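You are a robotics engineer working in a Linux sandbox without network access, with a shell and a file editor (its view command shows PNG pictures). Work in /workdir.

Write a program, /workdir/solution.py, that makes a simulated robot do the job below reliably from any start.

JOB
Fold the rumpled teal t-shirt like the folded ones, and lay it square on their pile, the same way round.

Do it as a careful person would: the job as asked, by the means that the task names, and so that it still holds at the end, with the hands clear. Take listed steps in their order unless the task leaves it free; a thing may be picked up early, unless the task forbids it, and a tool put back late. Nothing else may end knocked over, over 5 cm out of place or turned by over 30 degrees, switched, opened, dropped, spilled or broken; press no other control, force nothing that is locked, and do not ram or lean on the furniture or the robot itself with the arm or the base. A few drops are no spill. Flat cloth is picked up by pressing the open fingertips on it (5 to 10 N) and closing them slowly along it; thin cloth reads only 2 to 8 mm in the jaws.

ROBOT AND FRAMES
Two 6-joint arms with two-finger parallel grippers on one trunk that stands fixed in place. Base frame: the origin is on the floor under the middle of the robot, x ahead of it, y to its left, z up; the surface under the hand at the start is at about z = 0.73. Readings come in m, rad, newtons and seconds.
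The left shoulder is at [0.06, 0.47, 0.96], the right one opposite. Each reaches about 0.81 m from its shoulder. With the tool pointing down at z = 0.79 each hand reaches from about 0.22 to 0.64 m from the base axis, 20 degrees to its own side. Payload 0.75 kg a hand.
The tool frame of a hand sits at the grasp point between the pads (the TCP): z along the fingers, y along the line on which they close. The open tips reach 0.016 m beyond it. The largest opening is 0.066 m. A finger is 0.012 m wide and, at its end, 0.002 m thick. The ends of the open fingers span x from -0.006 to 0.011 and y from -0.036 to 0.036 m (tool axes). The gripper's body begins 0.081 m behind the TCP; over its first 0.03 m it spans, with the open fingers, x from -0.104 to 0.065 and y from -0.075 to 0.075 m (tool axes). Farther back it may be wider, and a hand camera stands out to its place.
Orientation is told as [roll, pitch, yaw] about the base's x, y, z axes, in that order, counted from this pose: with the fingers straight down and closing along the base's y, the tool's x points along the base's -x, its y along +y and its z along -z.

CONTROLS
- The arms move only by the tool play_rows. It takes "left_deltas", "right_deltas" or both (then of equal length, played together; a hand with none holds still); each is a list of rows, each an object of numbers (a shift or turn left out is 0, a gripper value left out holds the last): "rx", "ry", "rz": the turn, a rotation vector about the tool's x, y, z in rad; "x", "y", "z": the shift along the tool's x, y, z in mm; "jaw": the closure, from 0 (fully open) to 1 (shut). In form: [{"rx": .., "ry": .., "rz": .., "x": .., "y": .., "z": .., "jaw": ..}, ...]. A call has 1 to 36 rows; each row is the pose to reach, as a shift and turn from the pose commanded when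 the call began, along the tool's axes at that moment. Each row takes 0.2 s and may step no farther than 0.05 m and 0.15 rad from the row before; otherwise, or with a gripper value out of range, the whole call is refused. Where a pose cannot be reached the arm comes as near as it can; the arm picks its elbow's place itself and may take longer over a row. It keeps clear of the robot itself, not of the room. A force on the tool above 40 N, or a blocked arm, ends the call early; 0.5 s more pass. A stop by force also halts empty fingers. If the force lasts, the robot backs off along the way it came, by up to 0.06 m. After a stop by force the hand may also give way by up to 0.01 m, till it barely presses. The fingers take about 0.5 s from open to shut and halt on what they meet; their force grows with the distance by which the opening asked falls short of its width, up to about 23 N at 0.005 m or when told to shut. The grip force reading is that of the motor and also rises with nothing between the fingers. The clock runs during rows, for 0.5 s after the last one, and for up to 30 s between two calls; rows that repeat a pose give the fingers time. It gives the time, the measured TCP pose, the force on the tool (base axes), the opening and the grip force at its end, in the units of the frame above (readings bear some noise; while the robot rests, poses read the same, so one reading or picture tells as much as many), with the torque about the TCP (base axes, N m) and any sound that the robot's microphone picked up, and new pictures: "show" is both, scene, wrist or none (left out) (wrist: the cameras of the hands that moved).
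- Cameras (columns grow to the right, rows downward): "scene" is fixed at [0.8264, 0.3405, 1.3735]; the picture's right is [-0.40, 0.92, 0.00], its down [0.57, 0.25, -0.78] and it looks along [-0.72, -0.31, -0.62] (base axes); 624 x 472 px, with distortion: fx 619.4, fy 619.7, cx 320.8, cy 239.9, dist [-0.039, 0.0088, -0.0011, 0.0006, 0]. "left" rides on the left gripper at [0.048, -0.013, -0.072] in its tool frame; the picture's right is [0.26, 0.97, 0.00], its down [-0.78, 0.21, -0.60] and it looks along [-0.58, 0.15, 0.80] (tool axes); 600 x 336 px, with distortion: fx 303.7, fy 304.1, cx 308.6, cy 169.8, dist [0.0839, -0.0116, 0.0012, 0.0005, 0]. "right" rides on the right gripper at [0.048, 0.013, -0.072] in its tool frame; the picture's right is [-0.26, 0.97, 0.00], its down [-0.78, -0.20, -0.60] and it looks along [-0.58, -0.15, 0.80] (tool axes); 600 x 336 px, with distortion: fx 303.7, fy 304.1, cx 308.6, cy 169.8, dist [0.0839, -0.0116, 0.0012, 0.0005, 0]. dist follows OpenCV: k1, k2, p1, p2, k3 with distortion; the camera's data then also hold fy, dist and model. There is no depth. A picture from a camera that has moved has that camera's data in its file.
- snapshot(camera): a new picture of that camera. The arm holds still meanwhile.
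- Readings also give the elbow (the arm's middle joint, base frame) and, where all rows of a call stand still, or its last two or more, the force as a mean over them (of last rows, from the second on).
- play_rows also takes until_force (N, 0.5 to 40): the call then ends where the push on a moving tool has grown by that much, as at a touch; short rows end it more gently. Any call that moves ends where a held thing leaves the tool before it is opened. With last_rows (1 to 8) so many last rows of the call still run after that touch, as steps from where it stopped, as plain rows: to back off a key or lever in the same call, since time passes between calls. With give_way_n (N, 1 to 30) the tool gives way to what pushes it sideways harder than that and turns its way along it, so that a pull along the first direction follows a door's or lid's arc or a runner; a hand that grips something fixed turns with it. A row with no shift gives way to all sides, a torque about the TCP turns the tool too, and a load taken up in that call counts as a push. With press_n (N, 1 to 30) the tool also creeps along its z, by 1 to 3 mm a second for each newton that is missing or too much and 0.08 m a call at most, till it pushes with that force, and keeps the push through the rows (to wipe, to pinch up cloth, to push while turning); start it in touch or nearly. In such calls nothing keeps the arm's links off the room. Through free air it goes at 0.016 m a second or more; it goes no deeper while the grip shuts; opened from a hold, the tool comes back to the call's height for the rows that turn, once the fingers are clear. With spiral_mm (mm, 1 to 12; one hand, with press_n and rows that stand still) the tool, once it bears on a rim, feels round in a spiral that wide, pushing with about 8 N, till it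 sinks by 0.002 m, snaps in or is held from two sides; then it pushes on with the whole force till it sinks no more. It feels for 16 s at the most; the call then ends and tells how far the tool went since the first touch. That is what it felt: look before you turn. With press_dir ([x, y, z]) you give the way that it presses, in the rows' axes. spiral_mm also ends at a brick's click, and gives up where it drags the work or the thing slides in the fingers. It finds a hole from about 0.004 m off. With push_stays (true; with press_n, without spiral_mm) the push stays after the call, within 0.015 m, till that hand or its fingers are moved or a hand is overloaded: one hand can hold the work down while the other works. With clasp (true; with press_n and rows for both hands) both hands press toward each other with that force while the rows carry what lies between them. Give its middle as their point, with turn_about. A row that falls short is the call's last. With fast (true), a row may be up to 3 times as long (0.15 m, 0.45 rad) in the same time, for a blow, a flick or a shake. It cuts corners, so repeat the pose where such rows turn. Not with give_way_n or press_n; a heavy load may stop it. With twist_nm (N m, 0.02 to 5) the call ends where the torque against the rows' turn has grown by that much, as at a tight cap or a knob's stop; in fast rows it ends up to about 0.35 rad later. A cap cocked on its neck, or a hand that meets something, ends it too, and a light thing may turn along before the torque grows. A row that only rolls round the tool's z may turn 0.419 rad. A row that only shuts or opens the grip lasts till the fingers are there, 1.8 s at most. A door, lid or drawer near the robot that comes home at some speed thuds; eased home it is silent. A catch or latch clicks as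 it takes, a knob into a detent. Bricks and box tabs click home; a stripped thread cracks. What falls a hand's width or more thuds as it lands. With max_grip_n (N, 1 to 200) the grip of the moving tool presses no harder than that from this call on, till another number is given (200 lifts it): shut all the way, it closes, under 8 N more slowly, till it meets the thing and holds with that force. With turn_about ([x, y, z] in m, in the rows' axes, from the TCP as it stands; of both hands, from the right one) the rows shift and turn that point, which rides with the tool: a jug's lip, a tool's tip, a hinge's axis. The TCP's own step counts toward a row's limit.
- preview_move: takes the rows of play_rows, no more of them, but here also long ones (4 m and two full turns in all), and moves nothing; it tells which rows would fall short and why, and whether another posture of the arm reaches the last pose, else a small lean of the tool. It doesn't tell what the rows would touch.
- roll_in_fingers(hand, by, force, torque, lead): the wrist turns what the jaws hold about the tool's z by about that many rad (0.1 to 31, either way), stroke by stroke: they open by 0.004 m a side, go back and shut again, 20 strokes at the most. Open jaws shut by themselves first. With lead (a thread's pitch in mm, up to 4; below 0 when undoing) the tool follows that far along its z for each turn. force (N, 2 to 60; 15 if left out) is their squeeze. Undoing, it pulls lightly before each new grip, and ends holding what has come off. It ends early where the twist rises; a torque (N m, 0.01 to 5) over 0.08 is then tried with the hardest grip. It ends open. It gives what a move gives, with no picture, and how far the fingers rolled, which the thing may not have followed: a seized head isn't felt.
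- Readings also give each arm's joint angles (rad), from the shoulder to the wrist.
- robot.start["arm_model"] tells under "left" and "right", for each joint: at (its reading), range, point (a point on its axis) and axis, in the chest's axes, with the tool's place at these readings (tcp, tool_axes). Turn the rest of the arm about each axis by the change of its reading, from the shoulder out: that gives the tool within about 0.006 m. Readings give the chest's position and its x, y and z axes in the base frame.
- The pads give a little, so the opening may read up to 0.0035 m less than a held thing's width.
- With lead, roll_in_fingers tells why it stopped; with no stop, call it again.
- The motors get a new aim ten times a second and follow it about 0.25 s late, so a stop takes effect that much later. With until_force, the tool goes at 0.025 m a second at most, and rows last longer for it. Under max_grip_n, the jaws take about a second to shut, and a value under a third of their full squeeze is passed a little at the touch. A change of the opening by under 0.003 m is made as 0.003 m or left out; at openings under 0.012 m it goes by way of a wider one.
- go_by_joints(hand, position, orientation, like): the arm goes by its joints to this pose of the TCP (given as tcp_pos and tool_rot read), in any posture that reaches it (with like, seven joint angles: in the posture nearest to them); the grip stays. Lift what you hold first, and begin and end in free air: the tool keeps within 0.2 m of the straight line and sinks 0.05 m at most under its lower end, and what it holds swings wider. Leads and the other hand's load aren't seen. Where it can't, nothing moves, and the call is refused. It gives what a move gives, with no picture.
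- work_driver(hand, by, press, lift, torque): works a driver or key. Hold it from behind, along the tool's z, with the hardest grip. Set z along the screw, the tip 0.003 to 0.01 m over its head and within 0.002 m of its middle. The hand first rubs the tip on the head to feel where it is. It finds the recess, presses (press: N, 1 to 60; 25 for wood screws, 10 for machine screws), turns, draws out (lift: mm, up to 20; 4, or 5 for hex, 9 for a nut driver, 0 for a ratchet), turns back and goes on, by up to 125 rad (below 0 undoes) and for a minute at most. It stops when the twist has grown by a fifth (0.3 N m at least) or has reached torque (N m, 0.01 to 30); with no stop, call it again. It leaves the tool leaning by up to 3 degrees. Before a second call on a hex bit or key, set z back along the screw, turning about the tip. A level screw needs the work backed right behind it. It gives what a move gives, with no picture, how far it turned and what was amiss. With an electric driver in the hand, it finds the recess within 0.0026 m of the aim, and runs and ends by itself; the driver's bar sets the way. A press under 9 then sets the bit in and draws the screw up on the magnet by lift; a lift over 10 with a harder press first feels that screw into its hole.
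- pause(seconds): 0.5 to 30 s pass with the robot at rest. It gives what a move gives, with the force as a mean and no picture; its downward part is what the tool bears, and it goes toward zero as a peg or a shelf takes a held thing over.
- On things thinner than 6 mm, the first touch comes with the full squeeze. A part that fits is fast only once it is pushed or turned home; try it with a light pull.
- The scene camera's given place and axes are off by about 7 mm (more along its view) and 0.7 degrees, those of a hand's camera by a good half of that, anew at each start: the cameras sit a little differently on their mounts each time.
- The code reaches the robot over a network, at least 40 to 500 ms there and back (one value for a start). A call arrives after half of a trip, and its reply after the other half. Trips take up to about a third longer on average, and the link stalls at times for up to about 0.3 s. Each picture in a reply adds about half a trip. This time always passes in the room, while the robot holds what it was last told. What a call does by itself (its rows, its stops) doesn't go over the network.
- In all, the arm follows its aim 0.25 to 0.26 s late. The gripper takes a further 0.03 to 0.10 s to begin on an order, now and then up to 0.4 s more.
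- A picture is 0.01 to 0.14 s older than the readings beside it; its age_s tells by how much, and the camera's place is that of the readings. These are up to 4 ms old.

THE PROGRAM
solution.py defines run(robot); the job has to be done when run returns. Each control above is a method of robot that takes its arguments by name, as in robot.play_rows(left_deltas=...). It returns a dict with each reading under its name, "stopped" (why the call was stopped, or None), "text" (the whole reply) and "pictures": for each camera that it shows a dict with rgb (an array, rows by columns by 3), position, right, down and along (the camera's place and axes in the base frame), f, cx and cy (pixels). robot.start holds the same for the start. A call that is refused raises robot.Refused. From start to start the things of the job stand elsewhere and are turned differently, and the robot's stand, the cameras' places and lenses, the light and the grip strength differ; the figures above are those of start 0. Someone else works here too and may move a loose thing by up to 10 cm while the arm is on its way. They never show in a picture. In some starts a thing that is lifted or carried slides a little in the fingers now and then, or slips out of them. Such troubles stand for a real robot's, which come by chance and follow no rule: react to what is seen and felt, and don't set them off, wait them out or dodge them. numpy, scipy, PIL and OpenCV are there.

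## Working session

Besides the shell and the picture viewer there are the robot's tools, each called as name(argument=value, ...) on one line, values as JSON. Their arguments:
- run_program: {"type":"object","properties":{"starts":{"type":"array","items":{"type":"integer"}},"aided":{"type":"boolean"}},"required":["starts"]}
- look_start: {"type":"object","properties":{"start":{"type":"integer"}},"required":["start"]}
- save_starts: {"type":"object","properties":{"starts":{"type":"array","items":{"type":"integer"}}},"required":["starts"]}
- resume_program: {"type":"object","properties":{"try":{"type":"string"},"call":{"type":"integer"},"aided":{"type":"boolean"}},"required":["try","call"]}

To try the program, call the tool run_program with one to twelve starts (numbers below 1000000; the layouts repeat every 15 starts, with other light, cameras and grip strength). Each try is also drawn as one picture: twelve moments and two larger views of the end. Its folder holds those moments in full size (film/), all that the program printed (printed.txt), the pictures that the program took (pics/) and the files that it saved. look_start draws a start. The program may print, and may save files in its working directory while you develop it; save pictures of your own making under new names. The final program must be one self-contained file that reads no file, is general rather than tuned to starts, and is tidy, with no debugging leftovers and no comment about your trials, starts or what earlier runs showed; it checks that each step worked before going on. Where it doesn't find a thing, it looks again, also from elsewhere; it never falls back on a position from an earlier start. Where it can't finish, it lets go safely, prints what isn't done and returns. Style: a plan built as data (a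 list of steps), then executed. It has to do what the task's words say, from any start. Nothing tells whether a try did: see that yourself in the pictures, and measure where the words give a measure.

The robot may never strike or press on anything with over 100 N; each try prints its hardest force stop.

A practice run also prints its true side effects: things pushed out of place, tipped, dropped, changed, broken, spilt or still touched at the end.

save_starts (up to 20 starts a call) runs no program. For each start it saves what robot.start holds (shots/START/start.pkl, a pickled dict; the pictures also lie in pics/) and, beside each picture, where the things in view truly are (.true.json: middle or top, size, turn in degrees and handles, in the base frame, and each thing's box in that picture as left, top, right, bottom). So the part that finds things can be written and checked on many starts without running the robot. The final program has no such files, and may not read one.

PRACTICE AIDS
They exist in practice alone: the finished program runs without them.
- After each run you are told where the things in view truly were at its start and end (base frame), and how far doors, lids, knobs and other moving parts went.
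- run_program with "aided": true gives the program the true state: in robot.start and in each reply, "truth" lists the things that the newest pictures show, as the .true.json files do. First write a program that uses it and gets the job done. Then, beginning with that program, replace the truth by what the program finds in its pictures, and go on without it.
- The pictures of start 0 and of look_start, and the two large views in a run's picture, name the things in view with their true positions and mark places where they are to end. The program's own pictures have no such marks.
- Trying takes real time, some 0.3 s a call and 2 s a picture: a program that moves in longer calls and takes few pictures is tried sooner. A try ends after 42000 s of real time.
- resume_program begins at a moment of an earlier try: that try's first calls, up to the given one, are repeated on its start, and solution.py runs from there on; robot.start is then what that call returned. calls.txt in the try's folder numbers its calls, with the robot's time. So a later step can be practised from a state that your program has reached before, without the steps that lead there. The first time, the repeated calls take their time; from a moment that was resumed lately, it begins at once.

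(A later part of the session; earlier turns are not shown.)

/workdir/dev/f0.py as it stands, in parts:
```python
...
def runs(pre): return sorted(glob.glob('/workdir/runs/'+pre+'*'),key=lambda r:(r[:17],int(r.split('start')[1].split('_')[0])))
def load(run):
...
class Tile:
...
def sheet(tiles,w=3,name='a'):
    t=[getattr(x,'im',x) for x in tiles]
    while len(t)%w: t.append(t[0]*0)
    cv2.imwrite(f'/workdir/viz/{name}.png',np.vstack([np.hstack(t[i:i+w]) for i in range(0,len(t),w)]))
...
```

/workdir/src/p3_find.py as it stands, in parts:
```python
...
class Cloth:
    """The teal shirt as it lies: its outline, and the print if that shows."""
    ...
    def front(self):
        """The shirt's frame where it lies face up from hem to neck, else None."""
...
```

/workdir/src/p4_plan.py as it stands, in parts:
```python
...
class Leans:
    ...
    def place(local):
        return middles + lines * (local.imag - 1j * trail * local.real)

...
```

View /workdir/viz/a.png

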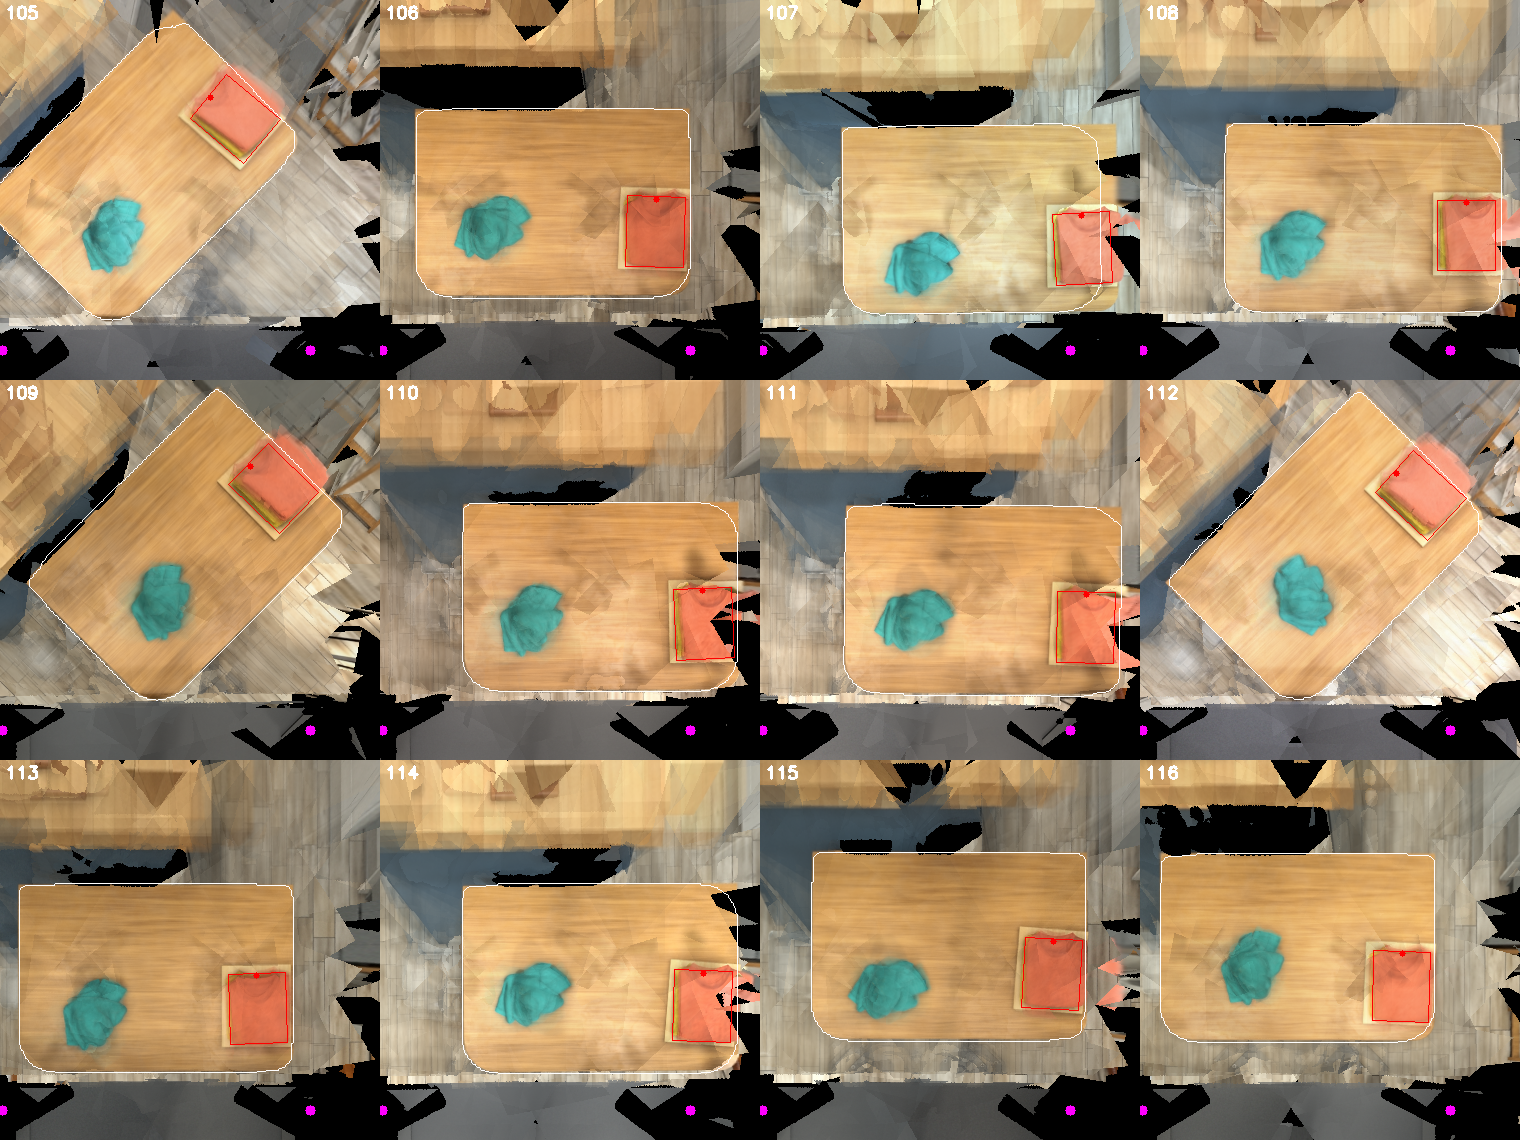

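View /workdir/viz/b.png

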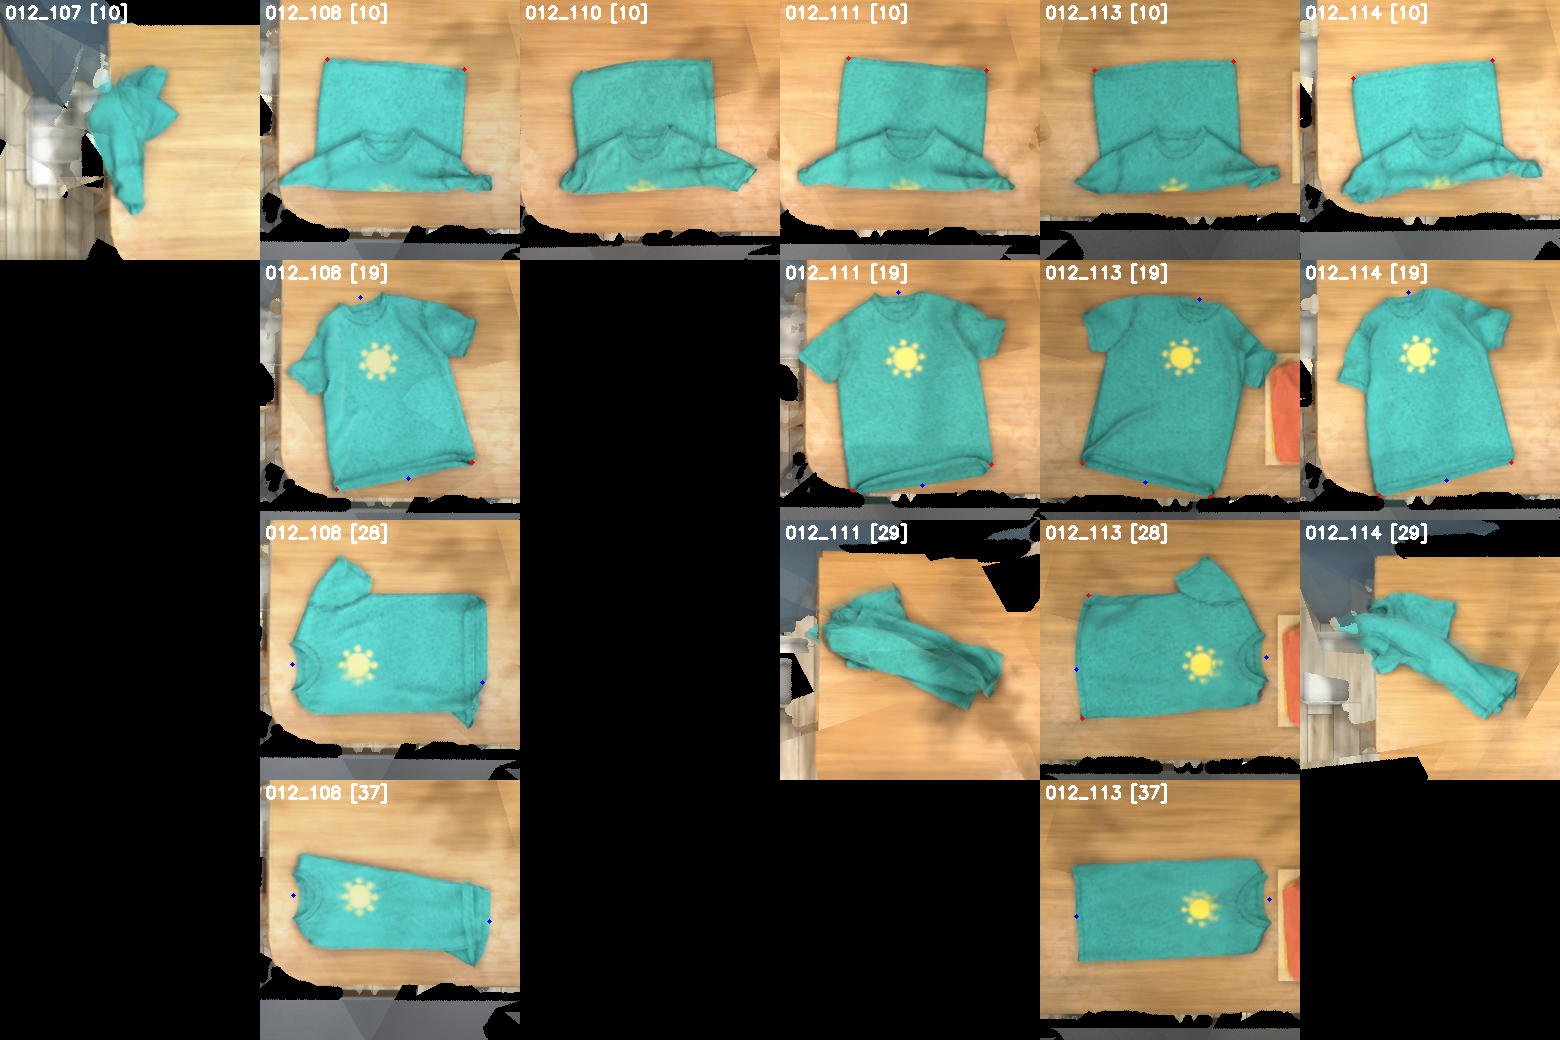

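```bash
cd /workdir/runs; for s in 107 111 114; do echo == $s; cut -c1-330 012_start$s/trace.txt | grep -v "look" | tail -9; done; echo; cut -c1-300 012_start113/trace.txt | grep -v look
```

```text
== 107
[4] shake_out n=25 t=15.3 real=55 l:[0.281 0.073 0.887] e=[12.291 11.845  5.403] F=[-0.2, 20.9, 5.2] w=0.04 r:[ 0.36  -0.106  0.887] e=[ 17.815 -21.732   2.8  ] F=[2.4, -24.8, 3.4] w=0.04
[5] shake_out n=4 t=17.0 real=63 l:[0.281 0.073 0.782] e=[11.65  10.799  4.977] F=[0.1, 18.0, 5.5] w=0.04 r:[ 0.36  -0.106  0.782] e=[ 18.613 -21.915   2.889] F=[5.4, -19.5, 2.1] w=0.04 right left
[6] shake_out n=6 t=18.9 real=84 l:[0.271 0.062 0.742] e=[15.35  24.878  9.761] F=[1.4, -4.1, -5.6] w=0.04 r:[ 0.341 -0.083  0.745] e=[ 31.817 -48.42    3.725] F=[5.4, 6.7, -5.9] w=0.04 stopped:stopped in row 3 (right hand): the force on the tool passed its limit at 40 N (the readings are from after the stop) (hand on the other 
[7] shake_out n=15 t=22.8 real=271 l:[0.633 0.184 1.07 ] e=[-2.378  0.823  4.517] F=[3.5, -3.0, 2.5] w=0.0016 r:[ 0.637 -0.258  1.073] e=[-4.514 -3.807 12.081] F=[-15.7, -5.8, -5.0] w=0.0 stops so far:1, the hardest at 40 N
[8] shake_out n=11 t=25.9 real=388 l:[0.301 0.184 0.77 ] e=[ 7.051 -5.323 15.361] F=[1.9, -1.8, 4.3] w=0.0016 r:[ 0.301 -0.254  0.77 ] e=[ 7.13   3.12  15.887] F=[1.5, 1.2, 4.7] w=0.0 stops so far:1, the hardest at 40 N
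[9] shake_out n=6 t=28.3 real=436 l:[0.286 0.184 0.91 ] e=[0.018 3.668 0.103] F=[0.1, 0.6, -6.4] w=0.0296 r:[ 0.286 -0.254  0.91 ] e=[-1.207 -3.862  2.102] F=[1.3, 2.1, -7.8] w=0.03 stops so far:1, the hardest at 40 N
== 111
[16] lay_flat n=15 t=57.5 real=826 l:[0.607 0.158 1.189] e=[  6.018  -1.506 -20.971] F=[-0.1, 0.9, -6.0] w=0.0037 r:[ 0.634 -0.139  1.186] e=[  1.308   1.337 -10.7  ] F=[-9.5, -6.0, -5.9] w=0.0031
[17] lay_flat n=19 t=61.9 real=893 l:[0.217 0.115 0.763] e=[ 2.316 -2.55   4.999] F=[-5.5, 5.4, 4.1] w=0.0036 r:[ 0.246 -0.18   0.765] e=[2.321 0.561 3.031] F=[-6.2, -7.1, 2.8] w=0.0031
[18] lay_flat n=6 t=63.9 real=922 l:[0.203 0.113 0.903] e=[  0.763  -0.107 -11.334] F=[-0.4, 0.4, -6.9] w=0.0296 r:[ 0.231 -0.181  0.905] e=[ -0.299  -2.852 -10.485] F=[-0.6, -1.2, -6.4] w=0.0301
[22] fold_side n=34 t=83.9 real=972 l:[0.563 0.099 0.889] e=[-1.14   2.374  3.149] F=[-14.0, 13.4, 0.9] w=0.0347 r:[0.202 0.051 0.889] e=[ 1.739 -3.094  1.479] F=[-7.6, -18.3, -0.3] w=0.0342
[23] fold_side n=4 t=85.4 real=978 l:[0.563 0.099 0.784] e=[ 3.844 -2.354 10.461] F=[3.0, -2.4, 3.5] w=0.0347 r:[0.202 0.051 0.784] e=[3.688 1.761 5.451] F=[2.7, 4.7, 3.5] w=0.0342 right left
[24] fold_side n=6 t=93.4 real=1130 l:[0.559 0.101 0.738] e=[ 4.703 -3.3    8.884] F=[-9.0, 8.5, 7.2] w=0.0031 r:[0.198 0.05  0.744] e=[3.405 5.389 8.581] F=[-1.3, -4.1, 9.5] w=0.0029
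[25] fold_side n=21 t=97.7 real=1214 l:[0.575 0.139 1.07 ] e=[ 13.722   4.697 -49.704] F=[17.8, -16.5, 3.1] w=0.0031 r:[ 0.539 -0.241  1.073] e=[-95.747  54.029 -58.669] F=[-1.2, 0.2, -5.2] w=0.0022 right hand out of reach, approached as far as the arm can:row 18 (row 18: joint 6 at its end (1 is at the shoulder); short by 0.029
[26] fold_side n=14 t=98.7 real=1229 l:[0.278 0.169 0.764] e=[279.386 -11.055 233.59 ] F=[15.2, -13.6, -0.8] w=0.0031 r:[ 0.243 -0.209  0.764] e=[200.559  24.835 257.015] F=[6.6, 11.4, -0.6] w=0.0022 right hand out of reach, approached as far as the arm can:row 1 (row 1: joint 6 at its end (1 is at the shoulder); short by 0.016 
[27] fold_side n=6 t=100.3 real=1254 l:[0.263 0.17  0.904] e=[252.026   0.912 138.354] F=[11.7, -12.7, 1.5] w=0.0299 r:[ 0.43  -0.186  1.155] e=[   1.596    0.197 -118.752] F=[10.1, 13.7, 1.3] w=0.0303 right hand out of reach, approached as far as the arm can:row 4 (row 4: joint 6 at its end (1 is at the shoulder); short by 0.04
== 114
[16] lay_flat n=15 t=67.7 real=930 l:[0.598 0.172 1.186] e=[  5.406  -3.695 -21.176] F=[14.4, -15.8, 6.1] w=0.0031 r:[ 0.658 -0.112  1.184] e=[-5.24  -0.363 -2.822] F=[-15.3, -11.7, -5.7] w=0.0031
[17] lay_flat n=19 t=72.5 real=1003 l:[0.216 0.091 0.765] e=[-1.262 -0.559  1.952] F=[-6.2, 9.3, 2.9] w=0.0029 r:[ 0.274 -0.193  0.766] e=[ 1.043 -0.473  3.602] F=[-7.1, -6.8, 2.0] w=0.0031
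[18] lay_flat n=6 t=74.1 real=1028 l:[0.202 0.088 0.905] e=[  12.622    3.763 -137.645] F=[-2.1, 2.6, 0.2] w=0.0299 r:[ 0.26  -0.196  0.906] e=[  14.165    2.366 -136.185] F=[-0.3, 1.8, 1.1] w=0.0302 stopped:stopped in row 3 (left hand): the arm was blocked (arm near the robot's body); the commanded pose is now the measured one 
[22] fold_side n=33 t=97.5 real=1101 l:[0.564 0.103 0.889] e=[0.64  1.169 2.652] F=[-17.7, 14.6, -0.9] w=0.0348 r:[0.215 0.032 0.889] e=[ 1.629 -2.437  0.267] F=[-10.1, -19.0, -0.8] w=0.0359 stops so far:1
[23] fold_side n=4 t=99.2 real=1109 l:[0.564 0.103 0.784] e=[ 3.308 -0.604 10.545] F=[4.0, -3.4, 4.1] w=0.0348 r:[0.215 0.032 0.784] e=[2.863 1.223 5.444] F=[3.5, 4.8, 4.0] w=0.0359 stops so far:1 right left
[24] fold_side n=6 t=103.2 real=1168 l:[0.56  0.104 0.739] e=[ 5.008 -4.793  8.478] F=[-7.3, 6.0, 6.8] w=0.0034 r:[0.212 0.03  0.744] e=[4.448 1.458 6.555] F=[6.1, 10.2, 10.6] w=0.0034 stops so far:1
[25] fold_side n=22 t=107.1 real=1253 l:[0.542 0.151 1.071] e=[ 35.665  12.752 -93.19 ] F=[19.5, -15.1, 3.1] w=0.0034 r:[ 0.543 -0.221  1.071] e=[-165.14    83.626  -90.624] F=[-0.1, 0.8, -5.2] w=0.0031 right hand out of reach, approached as far as the arm can:row 15 (row 15: joint 6 at its end (1 is at the shoulder); short by 0
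[26] fold_side n=13 t=108.3 real=1276 l:[0.248 0.151 0.764] e=[300.207  26.675 204.059] F=[15.3, -11.6, 2.0] w=0.0034 r:[ 0.247 -0.221  0.764] e=[130.678  79.773 212.004] F=[6.8, 13.5, -0.5] w=0.0031 right hand out of reach, approached as far as the arm can:row 1 (row 1: joint 6 at its end (1 is at the shoulder); short by 0.018 
[27] fold_side n=6 t=110.5 real=1315 l:[0.233 0.151 0.904] e=[271.346  52.221 103.945] F=[12.7, -9.2, 2.6] w=0.0304 r:[ 0.36  -0.143  1.115] e=[   5.107   -1.18  -109.314] F=[7.9, 11.6, 0.4] w=0.0299 right hand out of reach, approached as far as the arm can:row 4 (row 4: joint 6 at its end (1 is at the shoulder); short by 0.034 

[4] shake_out n=19 t=13.9 real=47 l:[0.278 0.253 0.887] e=[4.351 0.95  3.708] F=[3.5, -1.3, 4.5] w=0.041 r:[0.417 0.112 0.889] e=[ 1.814 -3.453  3.014] F=[-11.8, -19.3, 0.7] w=0.0396
[5] shake_out n=4 t=15.6 real=55 l:[0.278 0.253 0.782] e=[ 5.282 -1.117  3.52 ] F=[0.9, -2.1, 4.2] w=0.041 r:[0.417 0.112 0.784] e=[2.914 1.469 9.833] F=[0.8, 1.5, 3.5] w=0.0396 right left
[6] shake_out n=6 t=23.9 real=423 l:[0.273 0.255 0.744] e=[ 5.78  -4.196  5.806] F=[-1.9, -0.1, 10.6] w=0.005 r:[0.414 0.111 0.739] e=[ 2.312  4.593 11.787] F=[0.9, 3.5, 6.9] w=0.0036
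[7] shake_out n=14 t=27.9 real=507 l:[0.605 0.296 1.073] e=[-3.974 -2.395  0.567] F=[-14.9, 3.5, -5.9] w=0.0043 r:[ 0.601 -0.146  1.07 ] e=[ -5.129   8.167 -21.715] F=[-0.6, 1.4, -6.9] w=0.0032
[8] shake_out n=11 t=30.9 real=570 l:[0.274 0.296 0.771] e=[ 6.591 -4.705  7.263] F=[1.9, -3.0, 5.3] w=0.0043 r:[ 0.273 -0.14   0.77 ] e=[-0.205 -0.794  7.229] F=[-4.3, -7.2, 1.9] w=0.0032
[9] shake_out n=6 t=33.6 real=619 l:[0.259 0.296 0.911] e=[ 0.222  3.305 -4.699] F=[-0.1, -0.8, -6.3] w=0.0302 r:[ 0.258 -0.14   0.91 ] e=[-2.499 -4.998 -9.296] F=[-0.9, -0.4, -6.7] w=0.0302
[13] lay_flat n=21 t=50.3 real=659 l:[0.498 0.227 0.887] e=[-1.506  1.612  2.94 ] F=[-11.9, 7.9, 0.2] w=0.0364 r:[ 0.517 -0.059  0.889] e=[-2.704 -1.588  3.565] F=[-19.5, -15.2, -1.8] w=0.0364
[14] lay_flat n=4 t=52.0 real=664 l:[0.498 0.227 0.782] e=[ 0.109 -1.509  8.546] F=[2.4, -1.0, 4.1] w=0.0364 r:[ 0.517 -0.059  0.784] e=[ 1.132  1.894 10.638] F=[4.5, 3.7, 3.6] w=0.0364 right left
[15] lay_flat n=6 t=60.3 real=783 l:[0.498 0.229 0.739] e=[ 1.472 -2.862  8.536] F=[-4.5, 1.7, 9.2] w=0.0032 r:[ 0.516 -0.061  0.738] e=[ 0.607  4.03  11.937] F=[-12.4, -9.1, 6.8] w=0.0032
[16] lay_flat n=16 t=64.5 real=851 l:[0.658 0.12  1.184] e=[-2.761 -1.359 -1.304] F=[-15.8, 11.8, -5.0] w=0.0025 r:[ 0.599 -0.17   1.188] e=[  5.274   2.189 -17.99 ] F=[18.3, 13.6, 8.5] w=0.0029
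[17] lay_flat n=19 t=69.2 real=911 l:[0.274 0.201 0.766] e=[1.437 1.23  1.719] F=[-6.7, 7.0, 4.0] w=0.0025 r:[ 0.218 -0.086  0.764] e=[ 1.579 -1.108  6.809] F=[-7.3, -8.9, 3.7] w=0.0029
[18] lay_flat n=6 t=71.5 real=947 l:[0.26  0.204 0.906] e=[  0.596   2.942 -10.337] F=[1.2, -0.1, -7.6] w=0.0295 r:[ 0.203 -0.083  0.904] e=[  0.255  -4.782 -11.6  ] F=[-1.2, -0.9, -7.2] w=0.0299
[22] fold_side n=32 t=92.2 real=997 l:[ 0.219 -0.032  0.889] e=[ 4.103  1.837 -1.762] F=[-10.5, 19.4, -0.2] w=0.0346 r:[ 0.556 -0.129  0.889] e=[-3.111 -2.749  4.849] F=[-16.8, -13.9, -0.9] w=0.0356
[23] fold_side n=4 t=93.8 real=1003 l:[ 0.219 -0.032  0.784] e=[ 4.793 -2.441  3.257] F=[1.9, -3.7, 3.3] w=0.0346 r:[ 0.556 -0.129  0.784] e=[ 2.952  2.717 11.112] F=[4.2, 3.3, 3.4] w=0.0356 right left
[24] fold_side n=6 t=106.7 real=1239 l:[ 0.214 -0.029  0.746] e=[ 4.424 -1.298  1.853] F=[0.7, -0.4, 6.7] w=0.0018 r:[ 0.553 -0.132  0.738] e=[ 4.425  4.408 10.562] F=[1.1, 1.2, 6.9] w=0.0036
[25] fold_side n=17 t=111.0 real=1325 l:[0.57  0.257 1.072] e=[ -0.596  -7.979 -20.655] F=[15.2, -12.3, 3.3] w=0.0018 r:[ 0.604 -0.109  1.068] e=[-0.59  -0.434 -9.184] F=[-7.3, -9.1, -4.6] w=0.0032
[26] fold_side n=14 t=114.7 real=1382 l:[0.272 0.225 0.764] e=[1.77  0.041 4.305] F=[-4.9, 7.9, 3.1] w=0.0018 r:[ 0.303 -0.139  0.764] e=[3.146 3.644 7.831] F=[1.2, 2.9, 3.0] w=0.0032
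[27] fold_side n=6 t=117.8 real=1416 l:[0.257 0.223 0.904] e=[ 0.167  1.451 -9.405] F=[0.2, -0.1, -7.1] w=0.0295 r:[ 0.288 -0.141  0.904] e=[  0.352  -4.251 -10.254] F=[0.3, -2.1, -7.2] w=0.0302
[31] tuck_side n=22 t=135.0 real=1453 l:[0.478 0.227 0.887] e=[-0.058  0.431  3.847] F=[-12.6, 7.7, -1.3] w=0.0364 r:[ 0.496 -0.124  0.887] e=[-1.288 -1.847  5.039] F=[-17.3, -13.1, -2.2] w=0.0346
[32] tuck_side n=4 t=136.7 real=1459 l:[0.478 0.227 0.782] e=[ 4.278 -1.362  8.677] F=[2.5, -1.6, 4.0] w=0.0364 r:[ 0.496 -0.124  0.782] e=[ 0.534  1.767 12.223] F=[2.5, 2.5, 4.7] w=0.0346 right left
[33] tuck_side n=6 t=145.4 real=1596 l:[0.474 0.229 0.738] e=[ 5.601 -1.671  9.182] F=[-3.2, 2.2, 8.4] w=0.0032 r:[ 0.496 -0.126  0.735] e=[ 1.466  3.53  13.276] F=[-2.4, -1.2, 10.0] w=0.004
[34] tuck_side n=8 t=147.9 real=1635 l:[0.405 0.231 0.844] e=[ -0.758   1.431 -11.724] F=[14.4, -7.9, -3.5] w=0.0032 r:[ 0.424 -0.135  0.844] e=[ 3.116 -0.675 -9.791] F=[13.7, 9.9, -3.1] w=0.0036
[35] tuck_side n=5 t=149.8 real=1666 l:[0.5   0.236 0.764] e=[ 0.11  -0.648  4.218] F=[-19.8, 8.6, 3.2] w=0.0032 r:[ 0.512 -0.13   0.766] e=[2.831 2.691 7.143] F=[4.8, 3.8, 4.2] w=0.0036
[36] tuck_side n=6 t=152.9 real=1702 l:[0.512 0.238 0.904] e=[ -1.37    0.571 -19.431] F=[0.0, -1.3, -5.1] w=0.0302 r:[ 0.527 -0.13   0.906] e=[ -3.356  -0.313 -19.594] F=[-2.8, -1.3, -5.8] w=0.0295
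[40] stack n=14 t=167.4 real=1738 r:[0.406 0.04  0.889] e=[ 0.448 -2.109  4.526] F=[-9.5, -19.8, -0.7] w=0.0659
[41] stack n=4 t=169.2 real=1744 r:[0.406 0.04  0.784] e=[ 3.067  3.75  10.633] F=[2.3, 4.7, 3.0] w=0.0659 right
[42] stack n=6 t=172.8 real=1791 r:[0.402 0.037 0.739] e=[ 4.601  3.955 12.678] F=[0.1, -1.8, 7.3] w=0.0036
[43] stack n=27 t=179.1 real=1923 r:[ 0.522 -0.311  1.056] e=[  2.954   0.448 -11.915] F=[15.5, 3.4, 2.2] w=0.0036
[44] stack n=10 t=182.0 real=1986 r:[ 0.287 -0.319  0.809] e=[5.759 5.224 5.633] F=[0.9, 1.7, 2.8] w=0.0036
[45] stack n=6 t=184.2 real=2036 r:[ 0.272 -0.32   0.949] e=[-5.173  1.16  -5.767] F=[0.5, 1.8, -8.4] w=0.0306
[46] final n=9 t=187.0 real=2043 r:[ 0.389 -0.376  0.985] e=[-2.598  0.211  0.214] F=[-10.2, -6.3, -3.9] w=0.0659 right
[47] final n=16 t=191.3 real=2055 r:[ 0.293 -0.262  1.015] e=[-0.651  0.701 -1.652] F=[2.7, 10.1, 1.1] w=0.0659 right
[48] final n=8 t=194.1 real=2063 r:[ 0.473 -0.212  0.984] e=[-2.282 -2.225  2.506] F=[-13.0, -11.9, -5.2] w=0.0659 right
```

```bash
cd /workdir/runs; cut -c1-300 017_start113/trace.txt; cut -c1-300 013_start113/trace.txt | head -14; cat 012_start111/calls.txt | tail -12 | cut -c1-250
```

```text
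[1] look n=7 t=211.0 real=18 l:[0.48 0.14 1.15] e=[-2.566 -4.033  1.343] F=[-17.3, 6.7, -9.9] w=0.0659 r:[ 0.48 -0.14  1.15] e=[-5.385  0.085  4.118] F=[-16.2, -8.3, -8.3] w=0.0641 right left
[2] look n=6 t=213.4 real=28 l:[0.4 0.3 1.2] e=[  5.833  -1.983 -10.842] F=[15.5, -2.7, 8.1] w=0.0659 r:[ 0.4 -0.3  1.2] e=[ 5.477  4.321 -1.952] F=[17.2, 4.2, 10.5] w=0.0641 right left
[3] look n=5 t=215.7 real=35 l:[0.28 0.29 1.2 ] e=[ 4.717 -0.688 -4.641] F=[11.2, -0.3, 7.0] w=0.0659 r:[ 0.28 -0.29  1.2 ] e=[1.424 2.356 0.893] F=[10.4, 1.6, 7.3] w=0.0641 right left
[4] pull n=13 t=219.9 real=48 r:[ 0.365 -0.175  0.884] e=[0.118 0.777 7.229] F=[-9.8, -10.8, 0.7] w=0.0
[5] pull n=5 t=221.7 real=55 r:[ 0.366 -0.198  0.762] e=[5.913 9.709 9.296] F=[2.5, 3.3, 3.1] w=0.0 right
[6] pull n=2 t=223.2 real=62 r:[ 0.36  -0.215  0.745] e=[ 4.599 10.592  8.721] F=[6.3, 9.9, 11.0] w=0.0 right
[7] pull n=8 t=225.8 real=77 r:[ 0.366 -0.143  0.745] e=[10.412  0.66   9.29 ] F=[-9.6, -17.2, 11.7] w=0.0 right
[8] pull n=8 t=228.4 real=86 r:[ 0.375 -0.098  0.924] e=[1.469 6.212 3.   ] F=[4.7, 5.6, 5.0] w=0.0
[9] pile n=18 t=233.0 real=104 r:[ 0.336 -0.253  1.185] e=[ 0.186  6.887 -5.049] F=[8.3, 4.7, 8.8] w=0.0659 right
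[10] pile n=10 t=236.2 real=117 r:[ 0.436 -0.461  1.093] e=[-2.512  3.693  6.579] F=[-0.2, 2.0, 1.8] w=0.0659 right
[11] pile n=34 t=244.2 real=149 r:[ 0.176 -0.315  1.012] e=[-0.155  9.923 -2.137] F=[2.3, 9.3, -1.0] w=0.0659 right
[12] stack n=27 t=251.0 real=166 l:[0.427 0.144 0.889] e=[-2.713 -7.082  2.594] F=[-6.5, 3.9, 2.2] w=0.0511 r:[ 0.36  -0.058  0.888] e=[-0.285  1.292  2.826] F=[-8.3, -10.5, 0.4] w=0.0511
[13] stack n=4 t=252.7 real=171 l:[0.427 0.144 0.784] e=[ -0.837 -11.652   7.988] F=[2.1, -1.5, 3.6] w=0.0511 r:[ 0.36  -0.058  0.783] e=[7.051 8.805 6.758] F=[1.4, 3.5, 3.4] w=0.0511 right left
[14] stack n=4 t=256.0 real=226 l:[0.428 0.156 0.741] e=[ -1.511 -13.177   9.006] F=[-4.2, 2.2, 8.5] w=0.0043 r:[ 0.353 -0.067  0.741] e=[8.524 9.002 8.719] F=[-0.3, -0.2, 6.8] w=0.0047
[15] stack n=18 t=260.5 real=311 l:[ 0.485 -0.139  1.04 ] e=[-2.305 -5.407 -2.266] F=[-8.9, 20.2, -0.6] w=0.0043 r:[ 0.486 -0.358  1.048] e=[ 1.985  6.393 -6.863] F=[13.4, 4.4, 3.6] w=0.0047
[16] stack n=10 t=263.4 real=368 l:[ 0.276 -0.136  0.817] e=[ 2.312 -7.212  4.504] F=[-3.5, 8.8, 2.6] w=0.004 r:[ 0.273 -0.354  0.82 ] e=[7.545 8.656 6.982] F=[1.2, 1.8, 2.2] w=0.0047
[17] stack n=6 t=266.9 real=437 l:[ 0.261 -0.136  0.957] e=[ -2.303  -5.164 -27.897] F=[-0.2, -0.1, -5.5] w=0.0299 r:[ 0.258 -0.354  0.96 ] e=[-2.38   4.732 -6.472] F=[0.3, 0.9, -6.7] w=0.0295
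[18] final n=22 t=272.2 real=448 l:[0.48 0.14 1.15] e=[  5.734  -7.133 -21.057] F=[9.4, -3.5, 0.0] w=0.0641 r:[ 0.48 -0.14  1.15] e=[-3.185  3.685  4.218] F=[-18.7, -6.8, -10.5] w=0.0648 right left
[19] final n=23 t=278.2 real=460 r:[ 0.353 -0.278  1.025] e=[ 4.632  7.756 -6.786] F=[10.2, 9.9, 1.1] w=0.0648 right
[20] final n=7 t=280.7 real=465 r:[ 0.38  -0.419  1.03 ] e=[ 0.757  7.018 -2.479] F=[13.7, 2.7, 4.3] w=0.0648 right
[21] final n=25 t=286.9 real=477 r:[ 0.486 -0.216  1.012] e=[0.79  3.01  2.212] F=[-21.6, -7.1, -5.6] w=0.0648 right
[1] look n=7 t=165.3 real=1493 l:[0.48 0.14 1.15] e=[-1.566  1.067  3.343] F=[-16.2, 7.1, -9.4] w=0.0644 r:[ 0.48 -0.14  1.15] e=[-6.985 -3.515  7.918] F=[-16.3, -8.8, -8.6] w=0.0659 right left
[2] look n=6 t=167.7 real=1498 l:[0.4 0.3 1.2] e=[ 1.333 -3.483 -5.242] F=[14.8, -3.0, 8.0] w=0.0644 r:[ 0.4 -0.3  1.2] e=[ 1.577 -0.579 -3.352] F=[15.5, 4.5, 10.1] w=0.0659 right left
[3] look n=5 t=169.9 real=1505 l:[0.28 0.29 1.2 ] e=[ 1.917  2.912 -2.141] F=[11.7, -1.2, 7.4] w=0.0644 r:[ 0.28 -0.29  1.2 ] e=[ 0.524 -1.444 -1.107] F=[10.7, 0.4, 8.5] w=0.0659 right left
[4] halve n=14 t=175.5 real=1516 l:[0.499 0.055 0.887] e=[ 0.316 -0.597  6.802] F=[-15.3, 16.1, -1.3] w=0.0353 r:[0.314 0.034 0.889] e=[-3.545  0.232  3.624] F=[-6.7, -17.2, -0.5] w=0.0346
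[5] halve n=4 t=177.3 real=1521 l:[0.504 0.05  0.783] e=[ 1.784 -2.338  7.725] F=[0.9, -2.1, 3.6] w=0.0353 r:[0.314 0.034 0.784] e=[0.331 4.481 6.503] F=[1.3, 2.0, 4.2] w=0.0346 right left
[6] halve n=4 t=184.5 real=1615 l:[0.502 0.052 0.74 ] e=[ 3.61  -4.129  8.337] F=[-10.9, 11.8, 4.9] w=0.0032 r:[0.314 0.029 0.743] e=[2.704 4.515 8.787] F=[0.4, 4.1, 7.8] w=0.0032
[7] halve n=17 t=188.8 real=1701 l:[0.632 0.065 0.995] e=[-2.688 -0.4    3.866] F=[-15.6, 15.4, -2.8] w=0.0025 r:[ 0.577 -0.125  0.999] e=[-4.985  0.688  4.344] F=[-16.5, -11.8, -5.8] w=0.0032
[8] halve n=9 t=191.5 real=1752 l:[0.411 0.137 0.77 ] e=[ 4.228 -1.283  4.5  ] F=[4.4, -2.9, -1.5] w=0.0025 r:[ 0.349 -0.051  0.769] e=[6.557 2.447 9.159] F=[1.0, 3.3, 3.5] w=0.0032
[9] halve n=6 t=194.8 real=1802 l:[0.397 0.142 0.91 ] e=[ -4.433   2.536 -13.559] F=[-0.1, 0.2, -7.4] w=0.0295 r:[ 0.334 -0.046  0.909] e=[ -1.12   -0.951 -14.206] F=[-0.2, -1.2, -7.4] w=0.0302
[10] look n=24 t=200.5 real=1814 l:[0.48 0.14 1.15] e=[-3.866 -1.833  4.643] F=[-18.6, 6.4, -9.8] w=0.0659 r:[ 0.48 -0.14  1.15] e=[-5.485  0.985  3.418] F=[-17.4, -7.9, -10.9] w=0.0641 right left
[11] look n=6 t=202.9 real=1819 l:[0.4 0.3 1.2] e=[ 4.033 -3.083 -3.042] F=[13.5, -3.8, 7.1] w=0.0659 r:[ 0.4 -0.3  1.2] e=[-0.823  2.621 -6.852] F=[15.3, 4.7, 10.0] w=0.0641 right left
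[12] look n=5 t=205.2 real=1824 l:[0.28 0.29 1.2 ] e=[ 3.417 -1.088 -3.141] F=[10.5, -1.9, 7.2] w=0.0659 r:[ 0.28 -0.29  1.2 ] e=[-3.476 -3.644  0.493] F=[10.6, 1.1, 7.7] w=0.0641 right left
[13] watch n=9 t=208.5 real=1831 l:[0.327 0.009 1.169] e=[-2.831  2.211  0.794] F=[-9.6, 12.2, -6.2] w=0.0659 left
[14] transfer n=18 t=213.6 real=1841 r:[0.376 0.022 0.884] e=[0.213 1.336 5.625] F=[-9.0, -15.7, -0.4] w=0.0493
20 70.9 s play_rows
21 72.6 s play_rows
22 83.9 s play_rows
23 85.4 s play_rows
24 93.4 s play_rows
25 97.7 s play_rows
26 98.7 s play_rows
27 100.3 s play_rows
28 103.8 s play_rows
29 105.2 s play_rows
30 107.3 s play_rows
31 113.7 s play_rows
```

```bash
cd /workdir; cat > dev/f9.py <<'E'
exec(open('/workdir/dev/f0.py').read())
T=[]
for r,i in (('108',19),('111',19),('113',19),('114',19),('108',28),('108',37)):
    log,arms,views=load(runs('012_start'+r)[0]); V=views(i,i+1,i+2); C=Cloth(V); F=C.front()
    T.append(Tile(V,F.place(0.04),0.19,0.735,480,f'{r} {i} L={F.length:.3f}'))
sheet(T,3)
E
python3 dev/f9.py
```

```text
(no output)
```

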